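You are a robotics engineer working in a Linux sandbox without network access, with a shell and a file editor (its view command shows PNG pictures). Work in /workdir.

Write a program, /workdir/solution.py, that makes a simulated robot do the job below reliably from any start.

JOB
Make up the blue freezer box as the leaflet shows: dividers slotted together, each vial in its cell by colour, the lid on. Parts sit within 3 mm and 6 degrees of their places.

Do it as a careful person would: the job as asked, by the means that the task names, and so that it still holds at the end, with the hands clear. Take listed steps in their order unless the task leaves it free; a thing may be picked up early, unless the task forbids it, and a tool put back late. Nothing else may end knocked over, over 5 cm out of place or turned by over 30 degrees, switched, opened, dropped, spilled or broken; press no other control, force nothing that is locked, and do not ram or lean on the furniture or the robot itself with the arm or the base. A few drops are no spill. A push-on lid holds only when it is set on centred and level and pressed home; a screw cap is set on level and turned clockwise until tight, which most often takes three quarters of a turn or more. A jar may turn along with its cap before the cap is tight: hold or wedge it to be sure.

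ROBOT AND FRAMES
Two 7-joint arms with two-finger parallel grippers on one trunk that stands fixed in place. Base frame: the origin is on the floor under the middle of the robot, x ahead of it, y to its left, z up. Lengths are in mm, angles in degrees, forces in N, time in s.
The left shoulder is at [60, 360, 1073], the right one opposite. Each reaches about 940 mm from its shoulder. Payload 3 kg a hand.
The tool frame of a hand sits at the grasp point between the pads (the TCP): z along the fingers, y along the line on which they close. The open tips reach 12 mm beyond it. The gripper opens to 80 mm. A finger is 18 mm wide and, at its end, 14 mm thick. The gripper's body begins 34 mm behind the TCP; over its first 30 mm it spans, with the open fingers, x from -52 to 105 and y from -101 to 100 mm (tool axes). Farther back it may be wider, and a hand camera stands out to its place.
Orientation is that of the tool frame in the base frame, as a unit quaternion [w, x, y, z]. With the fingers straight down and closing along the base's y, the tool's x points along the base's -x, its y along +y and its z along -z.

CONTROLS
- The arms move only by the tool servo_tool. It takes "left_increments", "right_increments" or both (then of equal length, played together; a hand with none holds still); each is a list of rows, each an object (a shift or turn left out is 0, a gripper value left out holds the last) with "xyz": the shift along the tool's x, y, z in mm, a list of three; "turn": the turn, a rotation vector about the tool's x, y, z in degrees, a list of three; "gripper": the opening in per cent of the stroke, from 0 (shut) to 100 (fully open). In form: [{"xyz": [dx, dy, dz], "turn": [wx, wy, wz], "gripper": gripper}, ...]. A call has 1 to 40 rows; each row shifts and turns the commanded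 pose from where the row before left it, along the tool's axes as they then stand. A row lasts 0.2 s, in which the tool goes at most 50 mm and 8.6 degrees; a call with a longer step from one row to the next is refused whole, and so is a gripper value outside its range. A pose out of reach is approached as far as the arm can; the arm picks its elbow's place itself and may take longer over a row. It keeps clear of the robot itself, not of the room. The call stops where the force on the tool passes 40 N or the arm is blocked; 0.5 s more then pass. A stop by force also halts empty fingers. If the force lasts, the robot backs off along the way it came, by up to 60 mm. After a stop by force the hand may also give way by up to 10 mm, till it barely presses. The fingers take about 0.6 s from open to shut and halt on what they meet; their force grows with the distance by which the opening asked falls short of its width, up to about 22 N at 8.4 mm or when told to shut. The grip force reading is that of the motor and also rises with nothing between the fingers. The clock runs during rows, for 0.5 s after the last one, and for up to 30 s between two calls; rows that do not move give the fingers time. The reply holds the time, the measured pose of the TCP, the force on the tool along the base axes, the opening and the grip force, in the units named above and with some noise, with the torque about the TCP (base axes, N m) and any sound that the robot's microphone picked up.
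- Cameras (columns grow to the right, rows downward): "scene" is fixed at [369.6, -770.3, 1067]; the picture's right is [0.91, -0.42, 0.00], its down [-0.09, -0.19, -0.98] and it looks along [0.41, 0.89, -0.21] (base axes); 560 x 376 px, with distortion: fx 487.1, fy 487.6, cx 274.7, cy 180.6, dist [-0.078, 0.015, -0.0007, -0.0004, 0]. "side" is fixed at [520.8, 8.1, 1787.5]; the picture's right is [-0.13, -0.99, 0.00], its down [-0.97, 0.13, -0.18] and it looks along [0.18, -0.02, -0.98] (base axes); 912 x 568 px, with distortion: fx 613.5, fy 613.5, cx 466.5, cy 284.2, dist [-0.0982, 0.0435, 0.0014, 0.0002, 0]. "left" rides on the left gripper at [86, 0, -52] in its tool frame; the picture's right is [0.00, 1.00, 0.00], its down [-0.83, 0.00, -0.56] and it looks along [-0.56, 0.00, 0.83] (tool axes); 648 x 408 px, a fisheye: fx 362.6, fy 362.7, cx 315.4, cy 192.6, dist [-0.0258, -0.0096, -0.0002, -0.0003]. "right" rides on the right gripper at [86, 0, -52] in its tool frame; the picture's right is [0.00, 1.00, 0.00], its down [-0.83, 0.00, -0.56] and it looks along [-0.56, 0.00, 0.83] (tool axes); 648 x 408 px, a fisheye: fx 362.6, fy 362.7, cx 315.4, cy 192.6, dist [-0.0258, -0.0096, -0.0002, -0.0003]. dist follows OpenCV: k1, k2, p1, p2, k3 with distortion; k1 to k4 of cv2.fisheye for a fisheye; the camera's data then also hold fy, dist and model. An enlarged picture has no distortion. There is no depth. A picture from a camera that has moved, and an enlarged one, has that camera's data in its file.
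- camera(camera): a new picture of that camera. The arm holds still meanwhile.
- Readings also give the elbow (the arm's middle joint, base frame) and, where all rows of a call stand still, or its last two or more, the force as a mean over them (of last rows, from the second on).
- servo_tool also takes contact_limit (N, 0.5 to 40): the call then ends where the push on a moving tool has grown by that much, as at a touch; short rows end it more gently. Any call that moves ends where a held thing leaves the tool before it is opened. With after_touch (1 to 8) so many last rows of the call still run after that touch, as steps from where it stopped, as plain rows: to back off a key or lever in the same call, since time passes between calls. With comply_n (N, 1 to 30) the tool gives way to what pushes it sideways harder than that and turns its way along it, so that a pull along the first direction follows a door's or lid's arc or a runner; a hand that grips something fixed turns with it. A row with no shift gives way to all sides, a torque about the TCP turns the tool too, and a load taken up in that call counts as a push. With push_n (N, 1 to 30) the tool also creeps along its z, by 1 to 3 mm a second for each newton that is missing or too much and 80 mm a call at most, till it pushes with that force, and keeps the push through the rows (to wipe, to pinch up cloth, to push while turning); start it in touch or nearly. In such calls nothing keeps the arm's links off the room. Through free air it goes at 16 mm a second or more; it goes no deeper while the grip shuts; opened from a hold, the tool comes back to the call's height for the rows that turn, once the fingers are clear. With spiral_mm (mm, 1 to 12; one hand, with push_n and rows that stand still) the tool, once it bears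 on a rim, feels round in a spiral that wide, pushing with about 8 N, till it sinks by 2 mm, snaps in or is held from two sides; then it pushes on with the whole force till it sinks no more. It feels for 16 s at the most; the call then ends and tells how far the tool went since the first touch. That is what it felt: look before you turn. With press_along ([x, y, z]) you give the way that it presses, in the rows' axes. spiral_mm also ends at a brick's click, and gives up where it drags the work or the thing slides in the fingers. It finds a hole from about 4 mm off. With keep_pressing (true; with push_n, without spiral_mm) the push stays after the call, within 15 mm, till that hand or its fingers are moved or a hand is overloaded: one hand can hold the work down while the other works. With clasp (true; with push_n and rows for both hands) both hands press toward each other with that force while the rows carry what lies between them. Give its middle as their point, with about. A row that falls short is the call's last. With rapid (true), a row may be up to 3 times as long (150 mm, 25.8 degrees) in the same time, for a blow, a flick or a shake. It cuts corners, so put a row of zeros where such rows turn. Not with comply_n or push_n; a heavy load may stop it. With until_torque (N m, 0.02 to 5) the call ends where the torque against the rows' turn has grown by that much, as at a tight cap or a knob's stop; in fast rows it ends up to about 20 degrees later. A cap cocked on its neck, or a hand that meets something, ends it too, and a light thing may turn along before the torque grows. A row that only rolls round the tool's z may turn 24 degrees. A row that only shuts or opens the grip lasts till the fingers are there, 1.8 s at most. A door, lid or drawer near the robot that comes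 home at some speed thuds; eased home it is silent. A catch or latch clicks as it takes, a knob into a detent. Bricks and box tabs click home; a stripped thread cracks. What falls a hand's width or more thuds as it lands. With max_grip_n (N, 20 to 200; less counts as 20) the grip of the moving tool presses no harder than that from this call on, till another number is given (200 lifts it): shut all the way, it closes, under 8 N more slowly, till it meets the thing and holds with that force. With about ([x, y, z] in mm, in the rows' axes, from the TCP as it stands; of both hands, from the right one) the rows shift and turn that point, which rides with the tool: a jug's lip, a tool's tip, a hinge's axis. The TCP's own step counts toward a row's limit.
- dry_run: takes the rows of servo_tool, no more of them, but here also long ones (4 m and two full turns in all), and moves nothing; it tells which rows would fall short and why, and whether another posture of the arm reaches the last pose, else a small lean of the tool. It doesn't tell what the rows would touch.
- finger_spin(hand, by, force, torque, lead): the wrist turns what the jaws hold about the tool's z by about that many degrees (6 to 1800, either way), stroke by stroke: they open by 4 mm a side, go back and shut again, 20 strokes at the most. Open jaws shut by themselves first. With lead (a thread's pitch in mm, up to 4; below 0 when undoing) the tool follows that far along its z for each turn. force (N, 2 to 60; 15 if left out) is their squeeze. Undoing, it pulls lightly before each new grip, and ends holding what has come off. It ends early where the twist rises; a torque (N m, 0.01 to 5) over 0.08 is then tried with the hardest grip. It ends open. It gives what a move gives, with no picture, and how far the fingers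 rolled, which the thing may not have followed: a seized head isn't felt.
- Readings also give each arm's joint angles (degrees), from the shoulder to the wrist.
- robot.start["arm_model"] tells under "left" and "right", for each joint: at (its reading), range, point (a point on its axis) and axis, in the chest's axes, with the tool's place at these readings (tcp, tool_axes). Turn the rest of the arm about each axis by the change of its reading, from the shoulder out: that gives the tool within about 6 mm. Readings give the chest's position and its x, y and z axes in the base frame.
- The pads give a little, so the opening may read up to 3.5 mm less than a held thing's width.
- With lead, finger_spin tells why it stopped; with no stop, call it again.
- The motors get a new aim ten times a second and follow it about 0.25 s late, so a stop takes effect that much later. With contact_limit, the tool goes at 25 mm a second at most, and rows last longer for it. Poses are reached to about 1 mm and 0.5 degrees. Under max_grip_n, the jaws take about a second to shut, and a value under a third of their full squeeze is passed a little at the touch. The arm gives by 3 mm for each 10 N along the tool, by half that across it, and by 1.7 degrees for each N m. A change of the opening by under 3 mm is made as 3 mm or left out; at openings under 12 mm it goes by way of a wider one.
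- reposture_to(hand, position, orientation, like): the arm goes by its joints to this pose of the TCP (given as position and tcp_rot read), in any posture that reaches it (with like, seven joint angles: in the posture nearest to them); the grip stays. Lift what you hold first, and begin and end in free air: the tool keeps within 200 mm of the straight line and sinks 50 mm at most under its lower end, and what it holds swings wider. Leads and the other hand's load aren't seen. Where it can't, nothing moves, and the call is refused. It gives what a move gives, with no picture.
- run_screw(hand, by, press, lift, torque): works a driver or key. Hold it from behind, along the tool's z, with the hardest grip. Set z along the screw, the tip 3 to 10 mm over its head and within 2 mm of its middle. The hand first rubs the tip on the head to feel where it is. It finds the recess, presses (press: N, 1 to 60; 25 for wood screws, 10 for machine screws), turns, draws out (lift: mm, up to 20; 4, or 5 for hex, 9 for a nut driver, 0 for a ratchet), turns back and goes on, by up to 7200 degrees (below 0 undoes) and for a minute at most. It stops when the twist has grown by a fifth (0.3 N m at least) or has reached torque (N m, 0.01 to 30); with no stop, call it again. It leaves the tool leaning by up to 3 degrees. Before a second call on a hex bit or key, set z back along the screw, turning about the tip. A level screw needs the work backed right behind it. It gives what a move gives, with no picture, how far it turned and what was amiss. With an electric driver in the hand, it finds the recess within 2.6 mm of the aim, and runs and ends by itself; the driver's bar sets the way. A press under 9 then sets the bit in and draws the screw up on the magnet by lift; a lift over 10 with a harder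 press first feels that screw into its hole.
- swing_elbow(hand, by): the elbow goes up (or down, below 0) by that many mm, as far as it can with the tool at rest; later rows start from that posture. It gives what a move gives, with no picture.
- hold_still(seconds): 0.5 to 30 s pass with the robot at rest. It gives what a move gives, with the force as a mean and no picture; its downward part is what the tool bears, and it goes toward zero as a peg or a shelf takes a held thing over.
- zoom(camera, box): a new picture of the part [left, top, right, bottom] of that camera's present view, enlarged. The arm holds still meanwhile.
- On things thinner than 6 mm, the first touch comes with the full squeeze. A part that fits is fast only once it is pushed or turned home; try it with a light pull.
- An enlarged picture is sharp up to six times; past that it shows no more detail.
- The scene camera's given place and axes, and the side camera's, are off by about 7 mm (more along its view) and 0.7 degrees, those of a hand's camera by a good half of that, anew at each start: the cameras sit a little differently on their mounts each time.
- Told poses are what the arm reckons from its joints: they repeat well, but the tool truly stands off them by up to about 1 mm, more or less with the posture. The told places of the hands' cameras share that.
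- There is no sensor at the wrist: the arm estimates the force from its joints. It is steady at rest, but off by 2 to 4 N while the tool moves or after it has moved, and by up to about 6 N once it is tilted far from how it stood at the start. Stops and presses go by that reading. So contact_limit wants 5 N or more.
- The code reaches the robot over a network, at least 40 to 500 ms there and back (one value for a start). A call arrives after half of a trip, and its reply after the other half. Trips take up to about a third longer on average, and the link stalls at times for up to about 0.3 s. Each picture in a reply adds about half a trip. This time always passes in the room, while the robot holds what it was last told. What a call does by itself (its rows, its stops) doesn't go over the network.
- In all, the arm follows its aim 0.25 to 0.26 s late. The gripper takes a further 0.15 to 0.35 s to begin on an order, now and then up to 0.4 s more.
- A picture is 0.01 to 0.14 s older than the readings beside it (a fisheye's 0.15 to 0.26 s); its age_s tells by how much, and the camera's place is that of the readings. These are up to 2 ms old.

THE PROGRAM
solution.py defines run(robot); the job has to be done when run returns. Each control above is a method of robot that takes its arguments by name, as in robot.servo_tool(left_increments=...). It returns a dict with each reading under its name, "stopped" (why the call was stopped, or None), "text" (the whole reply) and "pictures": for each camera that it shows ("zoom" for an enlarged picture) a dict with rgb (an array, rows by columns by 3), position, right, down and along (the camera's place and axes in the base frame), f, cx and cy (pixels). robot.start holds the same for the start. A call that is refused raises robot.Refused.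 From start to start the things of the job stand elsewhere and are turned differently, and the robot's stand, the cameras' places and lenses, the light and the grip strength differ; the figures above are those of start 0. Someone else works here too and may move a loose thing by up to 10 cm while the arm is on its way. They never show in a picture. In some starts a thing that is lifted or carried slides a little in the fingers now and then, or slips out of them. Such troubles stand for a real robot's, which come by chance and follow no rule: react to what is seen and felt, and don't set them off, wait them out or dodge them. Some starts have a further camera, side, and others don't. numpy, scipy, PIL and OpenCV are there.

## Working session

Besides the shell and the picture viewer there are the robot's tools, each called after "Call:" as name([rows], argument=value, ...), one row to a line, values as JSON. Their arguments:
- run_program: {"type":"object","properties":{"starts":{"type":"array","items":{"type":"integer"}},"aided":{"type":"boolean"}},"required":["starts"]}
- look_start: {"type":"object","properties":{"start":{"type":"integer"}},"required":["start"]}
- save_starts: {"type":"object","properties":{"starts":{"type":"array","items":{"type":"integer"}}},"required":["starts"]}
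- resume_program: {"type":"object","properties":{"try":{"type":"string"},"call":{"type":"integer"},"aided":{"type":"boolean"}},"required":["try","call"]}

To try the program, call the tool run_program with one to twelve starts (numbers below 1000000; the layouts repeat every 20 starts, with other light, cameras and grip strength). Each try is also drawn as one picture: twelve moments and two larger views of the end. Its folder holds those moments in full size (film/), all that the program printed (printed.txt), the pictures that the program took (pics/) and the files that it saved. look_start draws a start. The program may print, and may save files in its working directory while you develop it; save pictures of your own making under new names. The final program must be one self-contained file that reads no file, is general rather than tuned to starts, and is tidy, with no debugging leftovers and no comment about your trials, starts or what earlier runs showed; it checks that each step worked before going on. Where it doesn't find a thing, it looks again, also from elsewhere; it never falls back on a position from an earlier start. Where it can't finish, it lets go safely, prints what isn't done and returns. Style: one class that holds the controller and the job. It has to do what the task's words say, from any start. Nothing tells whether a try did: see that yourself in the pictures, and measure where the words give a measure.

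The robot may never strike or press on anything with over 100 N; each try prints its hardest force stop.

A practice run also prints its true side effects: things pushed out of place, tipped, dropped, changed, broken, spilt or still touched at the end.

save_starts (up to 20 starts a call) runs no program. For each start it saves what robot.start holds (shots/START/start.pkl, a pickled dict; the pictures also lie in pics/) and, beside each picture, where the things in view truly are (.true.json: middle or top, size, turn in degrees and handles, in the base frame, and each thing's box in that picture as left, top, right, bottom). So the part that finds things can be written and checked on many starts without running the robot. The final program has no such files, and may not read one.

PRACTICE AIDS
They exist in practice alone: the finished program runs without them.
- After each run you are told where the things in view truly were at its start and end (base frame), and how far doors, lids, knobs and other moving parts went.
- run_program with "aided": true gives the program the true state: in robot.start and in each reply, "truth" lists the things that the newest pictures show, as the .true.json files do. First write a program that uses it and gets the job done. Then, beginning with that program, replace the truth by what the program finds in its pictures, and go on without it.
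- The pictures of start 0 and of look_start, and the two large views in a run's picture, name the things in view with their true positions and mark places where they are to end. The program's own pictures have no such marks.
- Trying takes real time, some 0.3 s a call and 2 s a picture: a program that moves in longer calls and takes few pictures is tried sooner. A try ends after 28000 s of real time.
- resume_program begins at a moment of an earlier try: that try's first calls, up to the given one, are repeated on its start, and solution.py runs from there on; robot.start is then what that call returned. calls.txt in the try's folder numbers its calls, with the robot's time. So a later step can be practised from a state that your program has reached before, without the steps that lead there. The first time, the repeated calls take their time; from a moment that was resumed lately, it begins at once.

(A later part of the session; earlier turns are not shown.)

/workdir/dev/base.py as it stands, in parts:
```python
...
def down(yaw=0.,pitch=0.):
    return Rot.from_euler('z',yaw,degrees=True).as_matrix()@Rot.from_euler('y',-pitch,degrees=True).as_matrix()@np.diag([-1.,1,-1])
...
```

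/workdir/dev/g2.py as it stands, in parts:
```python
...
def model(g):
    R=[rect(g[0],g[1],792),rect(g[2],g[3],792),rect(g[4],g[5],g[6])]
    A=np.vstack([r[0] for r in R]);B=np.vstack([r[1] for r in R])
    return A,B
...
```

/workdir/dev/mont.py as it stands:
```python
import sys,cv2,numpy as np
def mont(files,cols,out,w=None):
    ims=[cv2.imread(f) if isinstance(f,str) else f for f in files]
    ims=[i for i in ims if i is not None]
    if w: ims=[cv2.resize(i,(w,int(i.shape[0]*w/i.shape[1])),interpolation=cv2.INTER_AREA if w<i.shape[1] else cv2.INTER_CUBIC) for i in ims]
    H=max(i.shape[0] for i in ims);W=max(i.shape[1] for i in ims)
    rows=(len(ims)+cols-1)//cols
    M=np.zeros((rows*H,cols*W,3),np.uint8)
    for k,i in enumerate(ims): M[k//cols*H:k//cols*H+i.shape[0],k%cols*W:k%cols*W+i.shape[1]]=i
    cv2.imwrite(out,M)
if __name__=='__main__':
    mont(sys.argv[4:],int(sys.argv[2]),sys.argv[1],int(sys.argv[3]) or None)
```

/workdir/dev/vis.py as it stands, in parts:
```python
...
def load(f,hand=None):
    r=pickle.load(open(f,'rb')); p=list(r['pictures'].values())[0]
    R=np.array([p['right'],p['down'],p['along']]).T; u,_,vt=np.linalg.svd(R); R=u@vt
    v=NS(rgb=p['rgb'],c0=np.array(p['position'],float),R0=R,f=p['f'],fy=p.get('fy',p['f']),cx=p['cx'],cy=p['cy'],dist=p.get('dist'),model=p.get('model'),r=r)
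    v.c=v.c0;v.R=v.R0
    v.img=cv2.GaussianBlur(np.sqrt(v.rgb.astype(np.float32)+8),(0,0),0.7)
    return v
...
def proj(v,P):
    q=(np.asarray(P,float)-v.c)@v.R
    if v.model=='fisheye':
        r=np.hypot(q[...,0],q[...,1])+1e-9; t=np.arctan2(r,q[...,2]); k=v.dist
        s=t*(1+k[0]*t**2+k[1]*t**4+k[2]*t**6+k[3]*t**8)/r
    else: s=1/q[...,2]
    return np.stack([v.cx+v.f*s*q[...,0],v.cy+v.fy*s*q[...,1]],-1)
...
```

View /workdir/dev/m1.png

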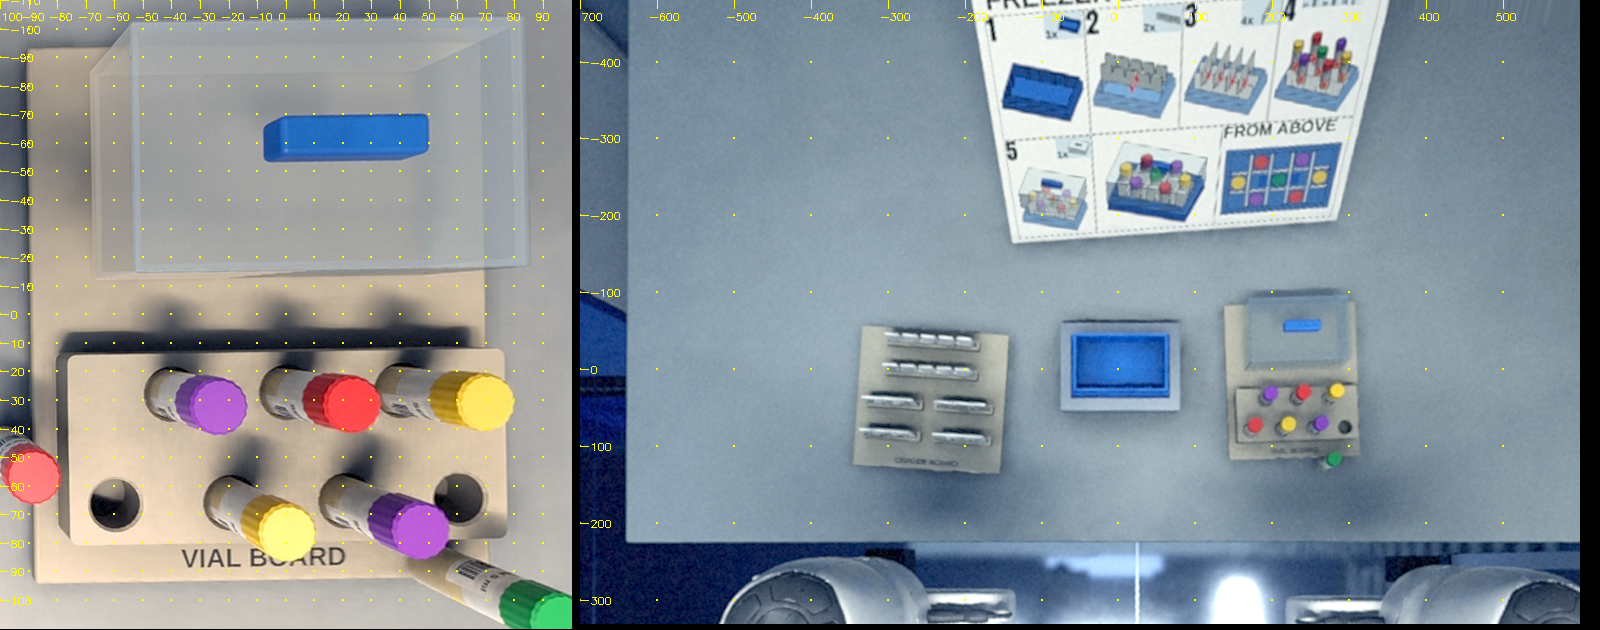

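```bash
cd /workdir
cat > dev/col.py <<'E'
import sys,json,glob; sys.path.insert(0,'dev')
from vis import *
def sv(s,c):
    p=pickle.load(open(f'shots/{s}/start.pkl','rb'))['pictures'][c]
    R=np.array([p['right'],p['down'],p['along']]).T
    return NS(rgb=p['rgb'],c=np.array(p['position']),R=R,f=p['f'],fy=p['fy'],cx=p['cx'],cy=p['cy'],dist=p['dist'],model=p['model'])
D={}
for s in range(20):
  for c in ('left','right'):
    v=sv(s,c); hsv=cv2.cvtColor(cv2.GaussianBlur(v.rgb,(0,0),0.8).astype(np.float32)/255,cv2.COLOR_RGB2HSV)
    for t in json.load(open(f'shots/{s}/pics/000_{c}.true.json'))['things']:
        n=t['name'];p=np.array(t['centre']);r=4
        if n.endswith(' vial') and t['tilt']==0: p=p+[0,0,27]
        elif n=='box lid': p=p+[0,0,28]
        elif n=='freezer box': pass
        elif n=='divider board':
            a=np.radians(t['yaw']); 
            for nm,q in (('board',p+np.array([np.sin(a),-np.cos(a),0])*72+70*np.array([np.cos(a),np.sin(a),0])),('table',p+np.array([np.sin(a),-np.cos(a),0])*130)):
                u,w=proj(v,q).astype(int)
                if 5<u<640 and 5<w<300: D.setdefault(nm,[]).append(hsv[w,u])
            continue
        else: continue
        u,w=proj(v,p).astype(int)
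        if not(8<u<640 and 8<w<300): continue
        P=hsv[w-r:w+r+1,u-r:u+r+1].reshape(-1,3); P=P[np.argsort(-P[:,1]*P[:,2]**.5)[:15]]
        if n=='red vial': P[:,0]=(P[:,0]+180)%360
        D.setdefault(n,[]).append(np.median(P,0))
np.set_printoptions(precision=2,suppress=True,linewidth=170)
for n,a in D.items():
    a=np.array(a); print(n,len(a),*[np.percentile(a[:,k],[0,10,50,90,100]) for k in range(3)])
E
python3 dev/col.py
```

```text
red vial 59 [176.14 177.26 178.52 179.4  181.64] [0.69 0.77 0.82 0.89 0.92] [0.35 0.73 0.91 1.   1.  ]
yellow vial 50 [39.13 40.96 46.29 59.08 60.43] [0.4  0.6  0.83 0.92 0.94] [0.6  0.64 0.89 1.   1.  ]
purple vial 61 [261.04 269.05 277.76 286.09 289.73] [0.66 0.7  0.75 0.79 0.82] [0.4  0.64 0.78 0.92 0.98]
green vial 15 [135.   135.5  138.97 141.08 145.62] [0.75 0.79 0.85 0.91 0.92] [0.4  0.55 0.66 0.79 0.95]
box lid 27 [210.15 212.24 215.49 220.73 222.35] [0.75 0.81 0.87 0.93 0.95] [0.5  0.54 0.84 0.98 0.99]
board 29 [ 27.    32.03  38.4   51.72 100.  ] [0.03 0.1  0.19 0.26 0.28] [0.29 0.51 0.68 0.89 1.  ]
table 20 [  0.    49.03 204.   211.6  240.  ] [0.03 0.04 0.1  0.19 0.39] [0.42 0.48 0.6  0.72 0.98]
freezer box 16 [212.83 215.42 217.51 219.31 219.6 ] [0.86 0.89 0.92 0.94 0.94] [0.67 0.71 0.84 0.93 1.  ]
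```

```bash
cd /workdir; mkdir -p src; cat > src/a_core.py <<'E'
"""Make up the blue freezer box: long dividers, short dividers, vials, lid.

Every part has a small edge model that is fitted to the pictures of the hand
cameras. Over the box, the carrying hand and the free hand both look at the
part and the box, so each part is aimed by where it truly hangs in the fingers.
Lengths are in mm, angles in degrees; a pose is a 4 x 4 matrix in the base frame.
"""
import itertools
import math
from types import SimpleNamespace

import cv2
import numpy as np
from numpy.linalg import inv, norm
from scipy.optimize import least_squares
from scipy.spatial.transform import Rotation

HANDS = ("left", "right")
OTHER = {"left": "right", "right": "left"}


# ---------------------------------------------------------------- frames

def frame(position=(0, 0, 0), turn=(0, 0, 0)):
    pose = np.eye(4)
    pose[:3, :3] = cv2.Rodrigues(np.radians(np.asarray(turn, float)))[0]
    pose[:3, 3] = position
    return pose


def spin(angle):
    return frame(turn=(0, 0, angle))


def raised(pose, height):
    return frame((0, 0, height)) @ pose


def moved(pose, points):
    return np.asarray(points, float) @ pose[:3, :3].T + pose[:3, 3]


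def turn_of(pose):
    return Rotation.from_matrix(pose[:3, :3]).as_rotvec(degrees=True)


def yaw_of(pose):
    return math.degrees(math.atan2(pose[1, 0], pose[0, 0]))


def lean_of(pose):
    return math.degrees(math.acos(np.clip(pose[2, 2], -1, 1)))


def level(pose):
    return frame(pose[:3, 3], (0, 0, yaw_of(pose)))


def along(axis, position):
    """A pose whose z is the axis and whose y is level."""
    lean = math.degrees(math.atan2(math.hypot(axis[0], axis[1]), axis[2]))
    heading = math.degrees(math.atan2(axis[1], axis[0]))
    return frame(position, (0, 0, heading)) @ frame(turn=(0, lean, 0))


# ---------------------------------------------------------------- the kit
# A thing's x is its length, its z is up and its origin lies in its underside
# (the box's on its inner floor).

PITCH = 22.5
BOX_FLOOR = 20.0
BOX_SHOULDER = 20.0
BOX_RIM = 32.0
BOARD_TOP = 10.0
DIVIDER_HEIGHT = 40.0
VIAL_HEIGHT = 62.0
VIAL_RADIUS = 8.0
CAP_HEIGHT = 14.0
CAP_RADIUS = 8.65
LID_HEIGHT = 52.0
HANDLE_TOP = 66.0

# The leaflet's view from above, as cells to the right of and beyond the middle one.
PATTERN = {(0, 0): "green", (-1, 1): "red", (1, 1): "purple", (-2, 0): "yellow",
           (2, 0): "yellow", (-1, -1): "purple", (1, -1): "red"}
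HOLDERS = (("long divider", 0, 32), ("long divider", 0, 70),
           ("short divider", 45, -50), ("short divider", -45, -50),
           ("short divider", 45, -10), ("short divider", -45, -10))
HUES = {"red": (0, 14), "yellow": (49, 14), "green": (140, 22),
        "purple": (277, 24), "blue": (220, 17)}


def pieces(lines, longest=9.0):
    """Cuts lines into short pieces, as an array n x 2 x 3."""
    out = []
    for start, end in np.asarray(lines, float):
        marks = np.linspace(start, end, 1 + math.ceil(norm(end - start) / longest))
        out += zip(marks[:-1], marks[1:])
    return np.array(out).reshape(-1, 2, 3)


def outline(half_x, half_y, z, x=0, y=0, corner=3):
    a, b = half_x - corner, half_y - corner
    return ([[(x - a, y + s * half_y, z), (x + a, y + s * half_y, z)] for s in (-1, 1)]
            + [[(x + s * half_x, y - b, z), (x + s * half_x, y + b, z)] for s in (-1, 1)])


def uprights(half_x, half_y, low, high):
    return [[(x, y, low), (x, y, high)] for x in (-half_x, half_x) for y in (-half_y, half_y)]


def cuboid(half_x, half_y, low, high, x=0, y=0):
    return [(x - half_x, y - half_y, low), (x + half_x, y + half_y, high)]


def shape(lines, solids, middle, rough=(), clear=()):
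    """Rough lines serve the search only; clear solids hide nothing."""
    return SimpleNamespace(
        edges=pieces(lines), rough=pieces(rough), middle=np.array([0, 0, middle], float),
        opaque=np.array(solids, float), solids=np.array(list(solids) + list(clear), float))


def divider_shape(half, slots, slots_up):
    def z(height):
        return height if slots_up else DIVIDER_HEIGHT - height

    ends = [-half] + [s + side for s in slots for side in (-1.6, 1.6)] + [half]
    flat = [((-half + 2, z(0)), (half - 2, z(0)))]
    solids = [cuboid(half, 1, *sorted((z(0), z(19.5))))]
    for left, right in zip(ends[::2], ends[1::2]):
        flat.append(((left + 2, z(40)), (right - 2, z(40))))
        flat += [((x, z(2 if abs(x) == half else 21)), (x, z(36.5))) for x in (left, right)]
        solids.append(cuboid((right - left) / 2, 1, *sorted((z(19.5), z(40))), (left + right) / 2))
    lines = [[(x, y, height) for x, height in line] for line in flat for y in (-1, 1)]
    return shape(lines, solids, 30)


def kit_shapes():
    walls = ([cuboid(58.25, 1.1, 0, BOX_RIM, 0, y) for y in (-34.65, 34.65)]
             + [cuboid(1.1, 35.75, 0, BOX_RIM, x, 0) for x in (-57.15, 57.15)])
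    holders = [(60 if kind == "long divider" else 37.5, 6, x, y) for kind, x, y in HOLDERS]
    return {
        "box": shape(
            outline(58.25, 35.75, BOX_RIM) + outline(56.05, 33.55, BOX_RIM)
            + outline(61, 38.5, BOX_SHOULDER),
            walls + [cuboid(61, 38.5, 0, BOX_SHOULDER), cuboid(75.75, 55.6, -BOX_FLOOR, 8)],
            BOX_RIM, rough=outline(75.75, 55.6, 8) + outline(61.6, 39.1, 8)),
        "long divider": divider_shape(54.65, PITCH * np.arange(-1.5, 2), True),
        "short divider": divider_shape(32.15, PITCH * np.arange(-0.5, 1), False),
        "vial": shape([], [cuboid(7.5, 7.5, 0, VIAL_HEIGHT)], VIAL_HEIGHT - CAP_HEIGHT / 2),
        "lid": shape(
            outline(61.5, 39, LID_HEIGHT) + outline(61.5, 39, 0) + uprights(61.5, 39, 3, 49)
            + 2 * (outline(21.6, 5.6, HANDLE_TOP - 0.4, corner=1.5)
                   + outline(21.6, 5.6, LID_HEIGHT + 0.4, corner=1.5)
                   + uprights(21.6, 5.6, LID_HEIGHT + 2, HANDLE_TOP - 2)),
            [cuboid(21.6, 5.6, LID_HEIGHT, HANDLE_TOP - 0.4)], 59,
            clear=[cuboid(61.5, 39, 0, LID_HEIGHT)]),
        "divider board": shape(
            outline(95, 90, BOARD_TOP)
            + [line for a, b, x, y in holders for line in outline(a, b, 22, x, y)],
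            [cuboid(95, 90, 0, BOARD_TOP)] + [cuboid(a, b, 0, 22, x, y) for a, b, x, y in holders],
            BOARD_TOP),
        "vial board": shape(
            outline(85, 100, BOARD_TOP) + outline(76, 33, 30, 0, -47),
            [cuboid(85, 100, 0, BOARD_TOP), cuboid(76, 33, 0, 30, 0, -47)], BOARD_TOP),
        "leaflet": shape([], [cuboid(215, 20, 0, 300, 0, 20)], 0),
    }


SHAPES = kit_shapes()


def thing(kind, pose, colour=None):
    return SimpleNamespace(kind=kind, pose=pose, colour=colour, shape=SHAPES[kind])


def middle_of(item):
    return moved(item.pose, item.shape.middle)


def vial_edges(eye):
    """The outline of a vial as it shows from a point in its own frame."""
    heading, away = math.atan2(eye[1], eye[0]), math.hypot(eye[0], eye[1])
    neck = VIAL_HEIGHT - CAP_HEIGHT

    def point(radius, angle, z):
        return radius * math.cos(heading + angle), radius * math.sin(heading + angle), z

    lines = []
    for radius, low, high in ((VIAL_RADIUS, 1.5, neck), (CAP_RADIUS, neck, VIAL_HEIGHT)):
        side = math.acos(min(1.0, radius / away))
        top = high - 1
        if high == neck and eye[2] > neck:
            top -= 3.5 * (eye[2] - neck) / away
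        if top > low + 3:
            lines += [[point(radius, s * side, low + 1), point(radius, s * side, top)]
                      for s in (-1, 1)]
    for radius, z, whole in ((VIAL_RADIUS, 0, eye[2] < 0), (CAP_RADIUS, neck, False),
                             (CAP_RADIUS, VIAL_HEIGHT, eye[2] > VIAL_HEIGHT)):
        if z == 0 and away < 0.25 * eye[2]:
            continue
        angles = np.radians(np.arange(-180, 181, 30) if whole else np.arange(-75, 76, 30))
        lines += [[point(1.02 * radius, a, z), point(1.02 * radius, b, z)]
                  for a, b in zip(angles[:-1], angles[1:])]
    return pieces(lines, 7.0)


# ---------------------------------------------------------------- the hand
# In the tool frame.

FINGERS_DOWN = frame(turn=(0, 180, 0))
PAD_MIDDLE = 3.25
CAMERA = frame((86, 0, -52), (0, -34.2, 0)) @ spin(90)


def finger_solids(opening):
    parts = ((9, 0, 14, -5.5, 9), (6, 0, 14, 9, 12), (9.5, 8, 18, -9, -5.5),
             (10, 10, 21.5, -15, -9), (11, 10, 25.5, -36, -15))
    return [cuboid(x, (outer - inner) / 2, low, high, 0, s * (opening + inner + outer) / 2)
            for x, inner, outer, low, high in parts for s in (-1, 1)]


PALM_SOLIDS = [cuboid(17, 101, -40, -34), cuboid(23, 101, -128, -40), cuboid(44, 44, -210, -105),
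               cuboid(12, 17, -84, -46, -42), cuboid(5, 16, -85, -49, 93),
               cuboid(12, 16, -78, -58, 93), cuboid(19, 16, -73, -65, 92),
               cuboid(25, 6, -100, -72, 50)]


def surface_points(solids, spacing):
    points = []
    for low, high in np.asarray(solids, float):
        axes = [np.linspace(a, b, 1 + math.ceil((b - a) / spacing)) for a, b in zip(low, high)]
        grid = np.stack(np.meshgrid(*axes), -1).reshape(-1, 3)
        points.append(grid[((grid == low) | (grid == high)).any(1)])
    return np.vstack(points)


PALM_POINTS = surface_points(PALM_SOLIDS, 11.0)
SHUT_FINGER_POINTS = surface_points(finger_solids(0.01), 4.0)


def finger_points(opening):
    return SHUT_FINGER_POINTS + np.sign(SHUT_FINGER_POINTS) * (0, opening / 2, 0)


def distances(points, item):
    """How far each point lies outside of the thing; below zero inside."""
    local = moved(inv(item.pose), points)
    if item.kind == "vial":
        over = np.stack([np.hypot(local[:, 0], local[:, 1]) - CAP_RADIUS,
                         np.abs(local[:, 2] - VIAL_HEIGHT / 2) - VIAL_HEIGHT / 2], -1)[:, None]
    else:
        solids = item.shape.solids
        over = np.maximum(solids[:, 0] - local[:, None], local[:, None] - solids[:, 1])
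    return (norm(np.maximum(over, 0), axis=-1) + np.minimum(over.max(-1), 0)).min(1)


def clearance(points, things, bench, enough=15.0):
    """The least distance from the points to the things and the bench, up to enough."""
    least = min(enough, points[:, 2].min() - bench)
    for item in things:
        solids = item.shape.solids
        bounds = zip(solids[:, 0].min(0), solids[:, 1].max(0))
        corners = moved(item.pose, list(itertools.product(*bounds)))
        near = ((points > corners.min(0) - enough) & (points < corners.max(0) + enough)).all(1)
        if near.any():
            least = min(least, distances(points[near], item).min())
    return least


# ---------------------------------------------------------------- pictures

def make_view(picture, mount):
    told = np.eye(4)
    u, _, vt = np.linalg.svd(np.array([picture["right"], picture["down"], picture["along"]]).T)
    told[:3, :3], told[:3, 3] = u @ vt, picture["position"]
    rgb = np.ascontiguousarray(picture["rgb"][..., :3])
    return SimpleNamespace(
        rgb=rgb, told=told, pose=told @ mount, hands=[],
        tones=cv2.GaussianBlur(np.sqrt(rgb.astype(np.float32) + 8), (0, 0), 0.7),
        focal=np.array([picture["f"], picture.get("fy", picture["f"])]),
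        centre=np.array([picture["cx"], picture["cy"]]), size=np.array(rgb.shape[1::-1]),
        fisheye=picture["dist"] if picture.get("model") == "fisheye" else None)


def fisheye_gain(view, angle):
    return 1 + sum(k * angle ** (2 * n + 2) for n, k in enumerate(view.fisheye))


def project(view, points):
    local = (np.asarray(points, float) - view.pose[:3, 3]) @ view.pose[:3, :3]
    if view.fisheye is None:
        scale = 1 / np.maximum(local[..., 2], 1.0)
    else:
        off = np.hypot(local[..., 0], local[..., 1]) + 1e-9
        angle = np.minimum(np.arctan2(off, local[..., 2]), 1.5)
        scale = angle * fisheye_gain(view, angle) / off
    return view.centre + view.focal * local[..., :2] * scale[..., None]


def rays(view, pixels):
    flat = (np.asarray(pixels, float) - view.centre) / view.focal
    off = norm(flat, axis=-1, keepdims=True) + 1e-9
    angle = np.arctan(off)
    if view.fisheye is not None:
        for _ in range(8):
            angle = off / fisheye_gain(view, angle)
    return np.concatenate([flat / off * np.sin(angle), np.cos(angle)], -1) @ view.pose[:3, :3].T


def on_plane(view, pixels, height):
    way = rays(view, pixels)
    return view.pose[:3, 3] + way * (height - view.pose[2, 3]) / np.minimum(way[..., 2:], -0.05)


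def inside(view, pixels, margin=2):
    return ((pixels >= margin) & (pixels < view.size - margin)).all(-1)


def sample(image, pixels):
    grid = pixels.reshape(-1, pixels.shape[-2], 2).astype(np.float32)
    out = cv2.remap(image, grid[..., 0], grid[..., 1], cv2.INTER_CUBIC,
                    borderMode=cv2.BORDER_REPLICATE)
    return out.reshape(pixels.shape[:-1] + image.shape[2:])


def hidden(view, points, things):
    """Which points have a thing or a hand between them and the camera."""
    out = np.zeros(len(points), bool)
    for pose, solids in [(item.pose, item.shape.opaque) for item in things] + view.hands:
        back = inv(pose)
        start = moved(back, points)[:, None]
        way = moved(back, view.pose[:3, 3]) - start + 1e-9
        a, b = (solids[:, 0] + 0.12 - start) / way, (solids[:, 1] - 0.12 - start) / way
        enter, leave = np.minimum(a, b).max(-1), np.maximum(a, b).min(-1)
        out |= ((enter < leave) & (leave > 0) & (enter < 1)).any(1)
    return out


def visible_edges(view, item, others, rough=False):
    if item.kind == "vial":
        edges = vial_edges(moved(inv(item.pose), view.pose[:3, 3]))
    else:
        edges = np.vstack([item.shape.edges, item.shape.rough]) if rough else item.shape.edges
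        others = others + [item]
    ends = moved(item.pose, edges)
    pixels = project(view, ends)
    keep = inside(view, pixels).all(1) & (norm(pixels[:, 1] - pixels[:, 0], axis=1) > 2)
    return edges[keep & ~hidden(view, ends.reshape(-1, 3), others).reshape(-1, 2).any(1)]


def scan(view, ends, reach):
    """Looks across each piece for image edges, up to reach pixels to both sides."""
    shares = np.linspace(0.06, 0.94, 8)[:, None]
    line = project(view, ends[:, :1] + (ends[:, 1:] - ends[:, :1]) * shares)
    normal = (line[:, -1] - line[:, 0])[:, ::-1] * (-1, 1)
    normal /= norm(normal, axis=1, keepdims=True) + 1e-9
    offsets = 0.5 * np.arange(-2 * math.ceil(reach) - 2, 2 * math.ceil(reach) + 3)
    tones = sample(view.tones, line[:, :, None] + normal[:, None, None] * offsets[:, None]).mean(1)
    slope = norm(tones[:, 2:] - tones[:, :-2], axis=-1)
    before, at, after = slope[:, :-2], slope[:, 1:-1], slope[:, 2:]
    strength = np.where((at > before) & (at >= after), at ** 2 / (at ** 2 + 0.3 ** 2), 0)
    strength *= 0.7 + 0.3 * np.minimum(at / 2, 1)
    exact = offsets[2:-2] + 0.25 * (before - after) / np.minimum(before - 2 * at + after, -1e-6)
    return SimpleNamespace(normal=normal, offsets=offsets[2:-2], exact=exact, strength=strength)


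def nudged(item, step):
    middle = item.shape.middle
    return item.pose @ frame(middle + step[:3], step[3:]) @ frame(-middle)


def slopes(view, item, edges):
    """Pixels that each piece moves for a unit step of the thing, as an array n x 2 x 6."""
    points = edges.mean(1)
    here = project(view, moved(item.pose, points))
    return np.stack([project(view, moved(nudged(item, step), points)) - here
                     for step in 0.1 * np.eye(6)], -1) / 0.1


def search(views, item, others, spread):
    """Shifts the thing, within the spread, to where most of its edges meet image edges."""
    scans = []
    for view in views:
        edges = visible_edges(view, item, others, rough=True)
        if len(edges):
            gain = slopes(view, item, edges) * spread
            reach = min(90.0, 3 + 1.2 * np.percentile(norm(gain, axis=(1, 2)), 80))
            found = scan(view, moved(item.pose, edges), reach)
            scans.append((np.einsum("ni,nik->nk", found.normal, gain), found.strength))
    if not scans:
        return
    swing = np.maximum(np.sqrt((np.vstack([gain for gain, _ in scans]) ** 2).mean(0)), 0.5)
    random = np.random.default_rng(0)
    steps = np.vstack([np.zeros(6), random.normal(0, 0.5, (12000, 6))])
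    for blur, keep in ((max(2.0, swing.max() / 8), 60), (max(1.5, swing.max() / 16), 25),
                       (1.3, 10), (0.9, 5), (0.9, 1)):
        score = -0.01 * (steps ** 2).sum(1)
        count = sum(len(gain) for gain, _ in scans)
        for gain, strength in scans:
            wide, width = strength.copy(), strength.shape[1]
            for k in range(1, min(width, int(5 * blur))):
                fade = math.exp(-0.5 * (0.5 * k / blur) ** 2)
                wide[:, k:] = np.maximum(wide[:, k:], fade * strength[:, :-k])
                wide[:, :-k] = np.maximum(wide[:, :-k], fade * strength[:, k:])
            wide[:, [0, -1]] = 0
            index = np.clip(np.rint(2 * steps @ gain.T).astype(int) + width // 2, 0, width - 1)
            score += wide[np.arange(len(gain)), index].sum(1) / count
        best = steps[np.argsort(-score)[:keep]]
        jitter = random.normal(0, 1, (4000 // keep, keep, 6)) * np.minimum(0.7 * blur / swing, 0.4)
        steps = np.vstack([best, (best + jitter * random.random((4000 // keep, keep, 1)))
                           .reshape(-1, 6)])
    item.pose = nudged(item, best[0] * spread)


def match(view, item, others, reach):
    """The image edge that lies nearest to each visible piece."""
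    edges = visible_edges(view, item, others)
    if not len(edges):
        return None
    found = scan(view, moved(item.pose, edges), reach)
    pick = (found.strength * np.exp(-2 * (found.offsets / reach) ** 2)).argmax(1)
    rows = np.arange(len(edges))
    offset = found.exact[rows, pick].clip(-reach, reach)
    pixels = project(view, moved(item.pose, edges.mean(1))) + found.normal * offset[:, None]
    return SimpleNamespace(view=view, edges=edges, normal=found.normal, offset=offset,
                           pixels=pixels, strength=found.strength[rows, pick])


def fit(views, item, things, spread):
    """Fits the thing's pose to the views and tells the share of its edges that show there.

    The spread is how far it may be off along and about its own axes.
    """
    spread = np.asarray(spread, float)
    others = [other for other in things if other is not item]
    start = item.pose
    search(views, item, others, spread)
    search(views, item, others, np.minimum(spread, 0.5 + spread / 4))
    for reach in (3, 2, 2, 2):
        matches = [m for m in (match(view, item, others, reach) for view in views) if m]
        if not matches:
            return 0.0
        gain = np.vstack([np.einsum("ni,nik->nk", m.normal, slopes(m.view, item, m.edges))
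                          for m in matches])
        offset = np.concatenate([m.offset for m in matches])
        strength = np.concatenate([m.strength for m in matches])
        gone = inv(start) @ item.pose
        gone = np.r_[moved(gone, item.shape.middle) - item.shape.middle, turn_of(gone)]
        step, hold = np.zeros(6), (2 / spread) ** 2
        for _ in range(4):
            weight = strength / (1 + ((offset - gain @ step) / 0.7) ** 2)
            step = np.linalg.solve(gain.T * weight @ gain + np.diag(hold),
                                   gain.T @ (weight * offset) - hold * gone)
        item.pose = nudged(item, step)
    agree = np.minimum(2 * strength, 1) * np.exp(-0.5 * (offset - gain @ step) ** 2)
    return agree.sum() / max(len(agree), 12)


def colour_mask(rgb, colour):
    hue, saturation, value = cv2.split(cv2.cvtColor(
        cv2.GaussianBlur(rgb, (0, 0), 0.8).astype(np.float32) / 255, cv2.COLOR_RGB2HSV))
    middle, width = HUES[colour]
    strong = (saturation > 0.66) & (value > 0.12)
    if colour != "blue":
        strong |= saturation * value > 0.38
    return strong & (np.abs((hue - middle + 180) % 360 - 180) < width)


def blobs(view, colour):
    """Patches of a colour, each with its outline, its ray and its solid angle."""
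    mask = cv2.morphologyEx(colour_mask(view.rgb, colour).astype(np.uint8), cv2.MORPH_OPEN,
                            np.ones((3, 3), np.uint8))
    out = []
    for contour in cv2.findContours(mask, cv2.RETR_EXTERNAL, cv2.CHAIN_APPROX_NONE)[0]:
        moments = cv2.moments(cv2.convexHull(contour))
        if moments["m00"] >= 12:
            centre = np.array([moments["m10"], moments["m01"]]) / moments["m00"]
            ray, right, below = rays(view, centre + np.array([(0, 0), (1, 0), (0, 1)]))
            area = (moments["m00"] + len(contour) / 2) * norm(np.cross(right - ray, below - ray))
            out.append(SimpleNamespace(view=view, contour=contour[:, 0], ray=ray, area=area))
    return out


def spots(views, colour, areas, miss):
    """Places where patches of a colour and of a size in square mm agree between views."""
    patches = [patch for view in views for patch in blobs(view, colour)]

    def crossing(group):
        across = [np.eye(3) - np.outer(p.ray, p.ray) for p in group]
        return np.linalg.solve(sum(across) + 1e-9 * np.eye(3),
                               sum(a @ p.view.pose[:3, 3] for a, p in zip(across, group)))

    def error(patch, point):
        way = point - patch.view.pose[:3, 3]
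        sized = way @ patch.ray > 0 and areas[0] < patch.area * (way @ way) < areas[1]
        return norm(np.cross(way, patch.ray)) if sized else np.inf

    found = []
    for pair in itertools.combinations(patches, 2):
        if pair[0].view is pair[1].view or pair[0].ray @ pair[1].ray > 0.99:
            continue
        point = crossing(pair)
        if max(error(patch, point) for patch in pair) < miss:
            nearest = [min((p for p in patches if p.view is view), default=None,
                           key=lambda p: error(p, point)) for view in views]
            group = [p for p in nearest if p and error(p, point) < 1.5 * miss]
            point = crossing(group)
            found.append(SimpleNamespace(point=point, patches=group, rank=sum(
                max(0.0, 1 - error(p, point) / (3 * miss)) for p in group)))
    return sorted(found, key=lambda spot: -spot.rank)


def distinct(found):
    """Drops the spots that rest on patches which better spots have used."""
    used, out = set(), []
    for spot in found:
        if sum(id(patch) not in used for patch in spot.patches) >= 2:
            used.update(map(id, spot.patches))
            out.append(spot)
    return out


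def long_way(spot):
    """The heading of the longer side of a spot's outline seen from above."""
    sides = []
    for patch in spot.patches:
        flat = on_plane(patch.view, patch.contour, spot.point[2])[:, :2].astype(np.float32)
        _, (width, height), angle = cv2.minAreaRect(flat)
        sides.append(np.exp(2j * math.radians(angle if width > height else angle + 90)))
    return math.degrees(np.angle(sum(sides))) / 2


def board_guesses(view, kind, height, centre):
    """Poses at which a rectangle of the board's size is warmer in colour than its margin."""
    step, count = 3.0, 200
    marks = step * np.arange(-count, count + 1)
    plane = np.stack(np.broadcast_arrays(centre[0] + marks[None, count // 2:-count // 2],
                                         centre[1] + marks[:, None], height + BOARD_TOP), -1)
    pixels = project(view, plane)
    red, _, blue = cv2.split(sample(view.rgb, pixels).astype(np.float32))
    warmth = (red - blue) / (red + blue + 40)
    seen = inside(view, pixels)
    warmth = np.where(seen, np.clip(warmth - np.median(warmth[seen]), 0, 0.12), 0)
    half = SHAPES[kind].solids[0, 1, :2]
    grid = np.stack(np.meshgrid(*2 * [step * np.arange(-55, 56)]), -1)
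    out = []
    for yaw in range(-180, 0, 4):
        over = (np.abs(grid @ spin(yaw)[:2, :2]) - half).max(-1)
        within, margin = (over < 0) & (over > -25), (over >= 0) & (over < 25)
        kernel = within / within.sum() - margin / margin.sum()
        score = cv2.filter2D(warmth.astype(np.float32), -1, kernel.astype(np.float32),
                             borderType=cv2.BORDER_CONSTANT)
        for _ in range(3):
            row, column = np.unravel_index(score.argmax(), score.shape)
            out.append((score[row, column], (*plane[row, column, :2], height), yaw))
            score[max(row - 35, 0):row + 35, max(column - 35, 0):column + 35] = -1
    guesses = []
    for _, position, yaw in sorted(out, reverse=True):
        if all(norm(pose[:3, 3] - position) > 100 for pose in guesses):
            guesses.append(frame(position, (0, 0, yaw)))
    return guesses[:3]


# ---------------------------------------------------------------- the arm

def make_arm(model, chest):
    axes = np.array(model["axis"], float)
    tool = np.eye(4)
    u, _, vt = np.linalg.svd(np.array(model["tool_axes"]).T)
    tool[:3, :3], tool[:3, 3] = u @ vt, model["tcp"]
    return SimpleNamespace(
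        at=np.array(model["at"]), limits=np.array(model["range"]), chest=chest, tool=tool,
        points=np.array(model["point"], float), axes=axes / norm(axes, axis=1, keepdims=True))


def forward(arm, joints):
    """The tool's pose and each joint's point and axis."""
    pose, points, axes = arm.chest, [], []
    for point, axis, angle in zip(arm.points, arm.axes, joints - arm.at):
        points.append(moved(pose, point))
        axes.append(pose[:3, :3] @ axis)
        link = frame(turn=axis * angle)
        link[:3, 3] = point - link[:3, :3] @ point
        pose = pose @ link
    return pose @ arm.tool, np.array(points), np.array(axes)


def stretch(arm, tool):
    """About how far the wrist is from the shoulder at this pose of the tool."""
    way = moved(arm.chest, arm.points[0]) - (tool[:3, 3] - 207 * tool[:3, 2])
    lengthwise = way @ tool[:3, 2]
    return math.hypot(lengthwise, norm(way - lengthwise * tool[:3, 2]) - 88)


def inverse(arm, tool):
    """Joint angles with the elbow up and room to each limit, or None."""
    way = tool[:3, 3] - moved(arm.chest, arm.points[0])
    heading = math.degrees(math.atan2(way[1], way[0])) * arm.axes[0, 2]
    rest = np.array([heading, 20, 0, 110, 0, 50, 0.0])
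    pull = np.array([0.3, 0.05, 1, 0.05, 0.3, 0.05, 0]) ** 2
    low, high = arm.limits[:, 0] + 8, arm.limits[:, 1] - 8
    low[3] = 36
    joints = rest.copy()
    pose, _, axes = forward(arm, joints)
    joints[6] = math.degrees(math.atan2(np.cross(pose[:3, 1], tool[:3, 1]) @ axes[6],
                                        pose[:3, 1] @ tool[:3, 1]))
    for count in range(45):
        pose, points, axes = forward(arm, joints)
        error = np.r_[(tool[:3, 3] - pose[:3, 3]) / 300,
                      cv2.Rodrigues(tool[:3, :3] @ pose[:3, :3].T)[0].ravel()]
        if count > 14 and norm(error) < 5e-4:
            middle = arm.limits[6].mean()
            joints[6] = (joints[6] - middle + 180) % 360 - 180 + middle
            return joints if low[6] < joints[6] < high[6] else None
        gain = np.vstack([np.cross(axes, pose[:3, 3] - points).T / 300, axes.T])
        weight = pull * (0.02 if count < 14 else 0)
        step = np.linalg.solve(gain.T @ gain + np.diag(weight + 5e-4),
                               gain.T @ error + weight * np.radians(rest - joints))
        joints += np.degrees(step) * min(1, 0.4 / (np.abs(step).max() + 1e-9))
        joints[:6] = joints[:6].clip(low[:6], high[:6])
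    return None


def link_points(points):
    """Points along the forearm and the wrist, which are up to 60 mm thick around them."""
    return np.vstack([np.linspace(points[3], points[4], 7), np.linspace(points[4], points[6], 3)])


def aiming(target, distance, heading, slant):
    """The tool pose whose camera looks at the target, slant degrees off straight down."""
    tool = spin(heading) @ frame(turn=(0, 34.2 - slant, 0)) @ FINGERS_DOWN
    camera = tool @ CAMERA
    return frame(target - distance * camera[:3, 2] - camera[:3, 3]) @ tool
E
cat > dev/dv.py <<'E'
import sys,json,glob,pickle,time,os
sys.path.insert(0,'/workdir/dev');sys.path.insert(0,'/workdir/src')
from a_core import *
from mont import mont
np.set_printoptions(precision=2,suppress=True,linewidth=170)
def truth(s):
    T={}
    for f in glob.glob(f'/workdir/shots/{s%20}/pics/*.true.json'):
        for t in json.load(open(f))['things']: T[(t['name'],tuple(t['centre']))]=t
    return list(T.values())
def overlay(view,items,things=(),z=1,crop=False):
    im=(255*(view.rgb/255.)**0.65).astype(np.uint8)[...,::-1].copy()
    im=cv2.resize(im,None,fx=z,fy=z,interpolation=cv2.INTER_CUBIC); allp=[]
    for it in items:
        m=match(view,it,[o for o in things if o is not it],2)
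        if m is None: continue
        e=moved(it.pose,m.edges); a=(project(view,e[:,0]*.8+e[:,1]*.2)+.5)*z-.5; b=(project(view,e[:,0]*.2+e[:,1]*.8)+.5)*z-.5
        allp.append(a)
        for i in range(len(a)):
            ok=m.strength[i]>0.3 and abs(m.offset[i])<1
            cv2.line(im,tuple((a[i]*16).astype(int)),tuple((b[i]*16).astype(int)),(0,255,0) if ok else (255,0,255),1,cv2.LINE_AA,4)
    if crop and allp:
        p=np.vstack(allp); lo=np.maximum(p.min(0)-25,0).astype(int); hi=(p.max(0)+25).astype(int); im=im[lo[1]:hi[1],lo[0]:hi[0]]
    return im
E
cat > dev/t1.py <<'E'
from dv import *
print(CAMERA.round(3))
for s in range(20):
    d=pickle.load(open(f'shots/{s}/start.pkl','rb')); V=[make_view(d['pictures'][h],np.eye(4)) for h in HANDS]
    t=time.time()
    S=distinct(spots(V,'blue',(5000,16000),12))
    print(s,[(x.point.round(),round(long_way(x)),round(x.rank,2)) for x in S],round(time.time()-t,2))
    T={t['name']:t for t in truth(s)}
    for k,v in (('divider board',V[0]),('vial board',V[1])):
        g=board_guesses(v,k,740,(720,50)); print('    ',k,[(p[:2,3].round(),round(yaw_of(p))) for p in g],T.get(k,{}).get('centre'),T.get(k,{}).get('yaw'))
E
python3 dev/t1.py | sed 's/array//g'
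```

```text
[[  0.    -0.83  -0.56  86.  ]
 [  1.     0.     0.     0.  ]
 [  0.    -0.56   0.83 -52.  ]
 [  0.     0.     0.     1.  ]]
0 [(([773.,   2., 776.]), -89, np.float64(1.92)), (([ 759.,  -18., -629.]), 90, np.float64(1.82))] 0.05
     divider board [(([735., 242.]), -92), (([ 753., -223.]), -180), (([603., 248.]), -92)] [730.0, 243.0, 751.0] -94.0
     vial board [(([738., 254.]), -4), (([ 759., -220.]), -88), (([846., 242.]), -8)] [755.0, -221.0, 755.0] -88.0
1 [(([624.,  51., 774.]), 90, np.float64(1.72))] 0.03
     divider board [(([585., 284.]), -84), (([549., -73.]), -16), (([ 594., -163.]), -96)] [584.0, 285.0, 751.0] -85.0
     vial board [(([ 615., -145.]), -176), (([915., -91.]), -84), (([585., 281.]), -84)] [607.0, -154.0, 755.0] -95.0
2 [(([718.,  96., 771.]), -90, np.float64(1.96))] 0.02
     divider board [(([672., 314.]), -64), (([ 702., -136.]), -180), (([693., -31.]), -172)] [672.0, 319.0, 751.0] -66.0
     vial board [(([ 699., -130.]), -92), (([681., 305.]), -64), (([957., 266.]), -168)] [698.0, -130.0, 755.0] -90.0
3 [(([805., -45., 791.]), 86, np.float64(1.84))] 0.03
     divider board [(([777., 194.]), -76), (([ 786., -289.]), -180), (([645., 158.]), -76)] [784.0, 195.0, 751.0] -74.0
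     vial board [(([789., 203.]), -164), (([ 798., -280.]), -92), (([669., 167.]), -164)] None None
4 [(([672., 104., 770.]), 90, np.float64(1.96))] 0.02
     divider board [(([654., 341.]), -76), (([915., 158.]), -172), (([930., -82.]), -84)] [649.0, 345.0, 751.0] -76.0
     vial board [(([ 651., -127.]), -92), (([648., 347.]), -168), (([933., -70.]), -176)] None None
5 [(([671.,  98., 766.]), -90, np.float64(1.98))] 0.02
     divider board [(([645., 341.]), -84), (([ 639., -127.]), -176), (([756., 359.]), -80)] [649.0, 340.0, 751.0] -82.0
     vial board [(([ 627., -124.]), -84), (([645., 329.]), -172), (([774., 260.]), -144)] [648.0, -124.0, 755.0] -87.0
6 [(([671.,   3., 771.]), -90, np.float64(1.88))] 0.02
     divider board [(([645., 236.]), -84), (([ 660., -226.]), -4), (([906., 119.]), -176)] [629.0, 236.0, 751.0] -82.0
     vial board [(([ 666., -226.]), -92), (([642., 230.]), -80), (([ 915., -106.]), -176)] [663.0, -232.0, 755.0] -93.0
7 [(([764., -49., 774.]), -89, np.float64(1.78))] 0.03
     divider board [(([741., 182.]), -80), (([ 741., -289.]), -8), (([606., 158.]), -80)] [743.0, 183.0, 751.0] -80.0
     vial board [(([732., 176.]), -168), (([ 747., -283.]), -96), (([ 735., -391.]), -96)] None None
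8 [(([775., -52., 767.]), -89, np.float64(1.86)), (([ 625., -149.,  -10.]), 48, np.float64(1.84))] 0.04
     divider board [(([ 735., -280.]), -180), (([714., 194.]), -72), (([822., 227.]), -72)] [719.0, 190.0, 751.0] -72.0
     vial board [(([ 744., -283.]), -88), (([723., 188.]), -160), (([ 741., -397.]), -92)] None None
9 [(([716., -52., 770.]), -89, np.float64(1.8))] 0.03
     divider board [(([687., 173.]), -76), (([ 702., -211.]), -24), (([972.,  20.]), -100)] [690.0, 180.0, 751.0] -77.0
     vial board [(([672., 176.]), -164), (([ 690., -280.]), -88), (([552., 140.]), -164)] None None
10 [(([ 832.,  122., -741.]), -89, np.float64(1.69)), (([ 776., -104., -710.]), -77, np.float64(1.58))] 0.03
     divider board [(([822.,  35.]), -132), (([732., -37.]), -80), (([900., 425.]), -36)] None None
     vial board [(([810., -52.]), -80), (([780., 392.]), -176), (([ 816., -178.]), -96)] [816.0, -53.0, 755.0] -79.0
11 [(([761., 104., 776.]), -89, np.float64(1.88))] 0.03
     divider board [(([744., 350.]), -76), (([ 741., -142.]), -8), (([855., 377.]), -76)] None None
     vial board [(([ 738., -136.]), -100), (([1005., -103.]), -180), (([729., 347.]), -76)] [748.0, -138.0, 755.0] -98.0
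12 [(([770., 152., 766.]), -90, np.float64(1.87))] 0.02
     divider board [(([741., -79.]), -180), (([750., 374.]), -8), (([633., -73.]), -8)] [748.0, 385.0, 751.0] -90.0
     vial board [(([744., -79.]), -88), (([741., 380.]), -180), (([861., 356.]), -96)] [748.0, -80.0, 755.0] -90.0
13 [(([666.,   1., 785.]), 90, np.float64(2.0))] 0.02
     divider board [(([669., 224.]), -84), (([ 642., -229.]), -12), (([771., 233.]), -88)] [667.0, 229.0, 751.0] -82.0
     vial board [(([ 648., -223.]), -92), (([681., 236.]), -84), (([ 642., -121.]), -80)] [648.0, -230.0, 755.0] -90.0
14 [(([721.,   5., 771.]), 89, np.float64(1.5))] 0.02
     divider board [(([666., 230.]), -80), (([ 684., -217.]), -180), (([930., 158.]), -88)] [670.0, 230.0, 751.0] -80.0
     vial board [(([ 702., -226.]), -92), (([690., 230.]), -80), (([948., 197.]), -172)] [695.0, -230.0, 755.0] -92.0
15 [(([672.,  53., 769.]), 90, np.float64(1.88))] 0.02
     divider board [(([648., 287.]), -92), (([ 642., -178.]), -180), (([930.,  83.]), -96)] None None
     vial board [(([ 651., -175.]), -92), (([648., 287.]), -180), (([ 921., -169.]), -96)] [648.0, -180.0, 755.0] -90.0
16 [(([625.,  46., 765.]), 90, np.float64(1.86))] 0.01
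     divider board [(([582., 299.]), -88), (([ 600., -166.]), -164), (([684., 308.]), -84)] None None
     vial board [(([ 618., -145.]), -168), (([909., 161.]), -100), (([576., 272.]), -84)] [611.0, -160.0, 755.0] -72.0
17 [(([720., 101., 775.]), 90, np.float64(1.99))] 0.02
     divider board [(([684., 341.]), -76), (([939., -19.]), -96), (([966., 218.]), -96)] [687.0, 339.0, 751.0] -76.0
     vial board [(([ 702., -127.]), -92), (([696., 332.]), -76), (([978., 281.]), -44)] [698.0, -130.0, 755.0] -90.0
18 [(([ 827.,   45., -691.]), 90, np.float64(1.87)), (([822.,  48., 771.]), 90, np.float64(1.7))] 0.04
     divider board [(([801., 275.]), -64), (([ 789., -172.]), -180), (([678., 206.]), -60)] [803.0, 281.0, 751.0] -62.0
     vial board [(([ 798., -184.]), -92), (([804., 281.]), -152), (([ 690., -181.]), -92)] [798.0, -180.0, 755.0] -90.0
19 [(([718., 105., 777.]), 89, np.float64(1.8))] 0.03
     divider board [(([681., 332.]), -76), (([ 690., -100.]), -4), (([948., 164.]), -92)] [685.0, 330.0, 751.0] -77.0
     vial board [(([699., -91.]), -92), (([948., 119.]), -8), (([942., -46.]), -4)] [699.0, -100.0, 755.0] -94.0
```

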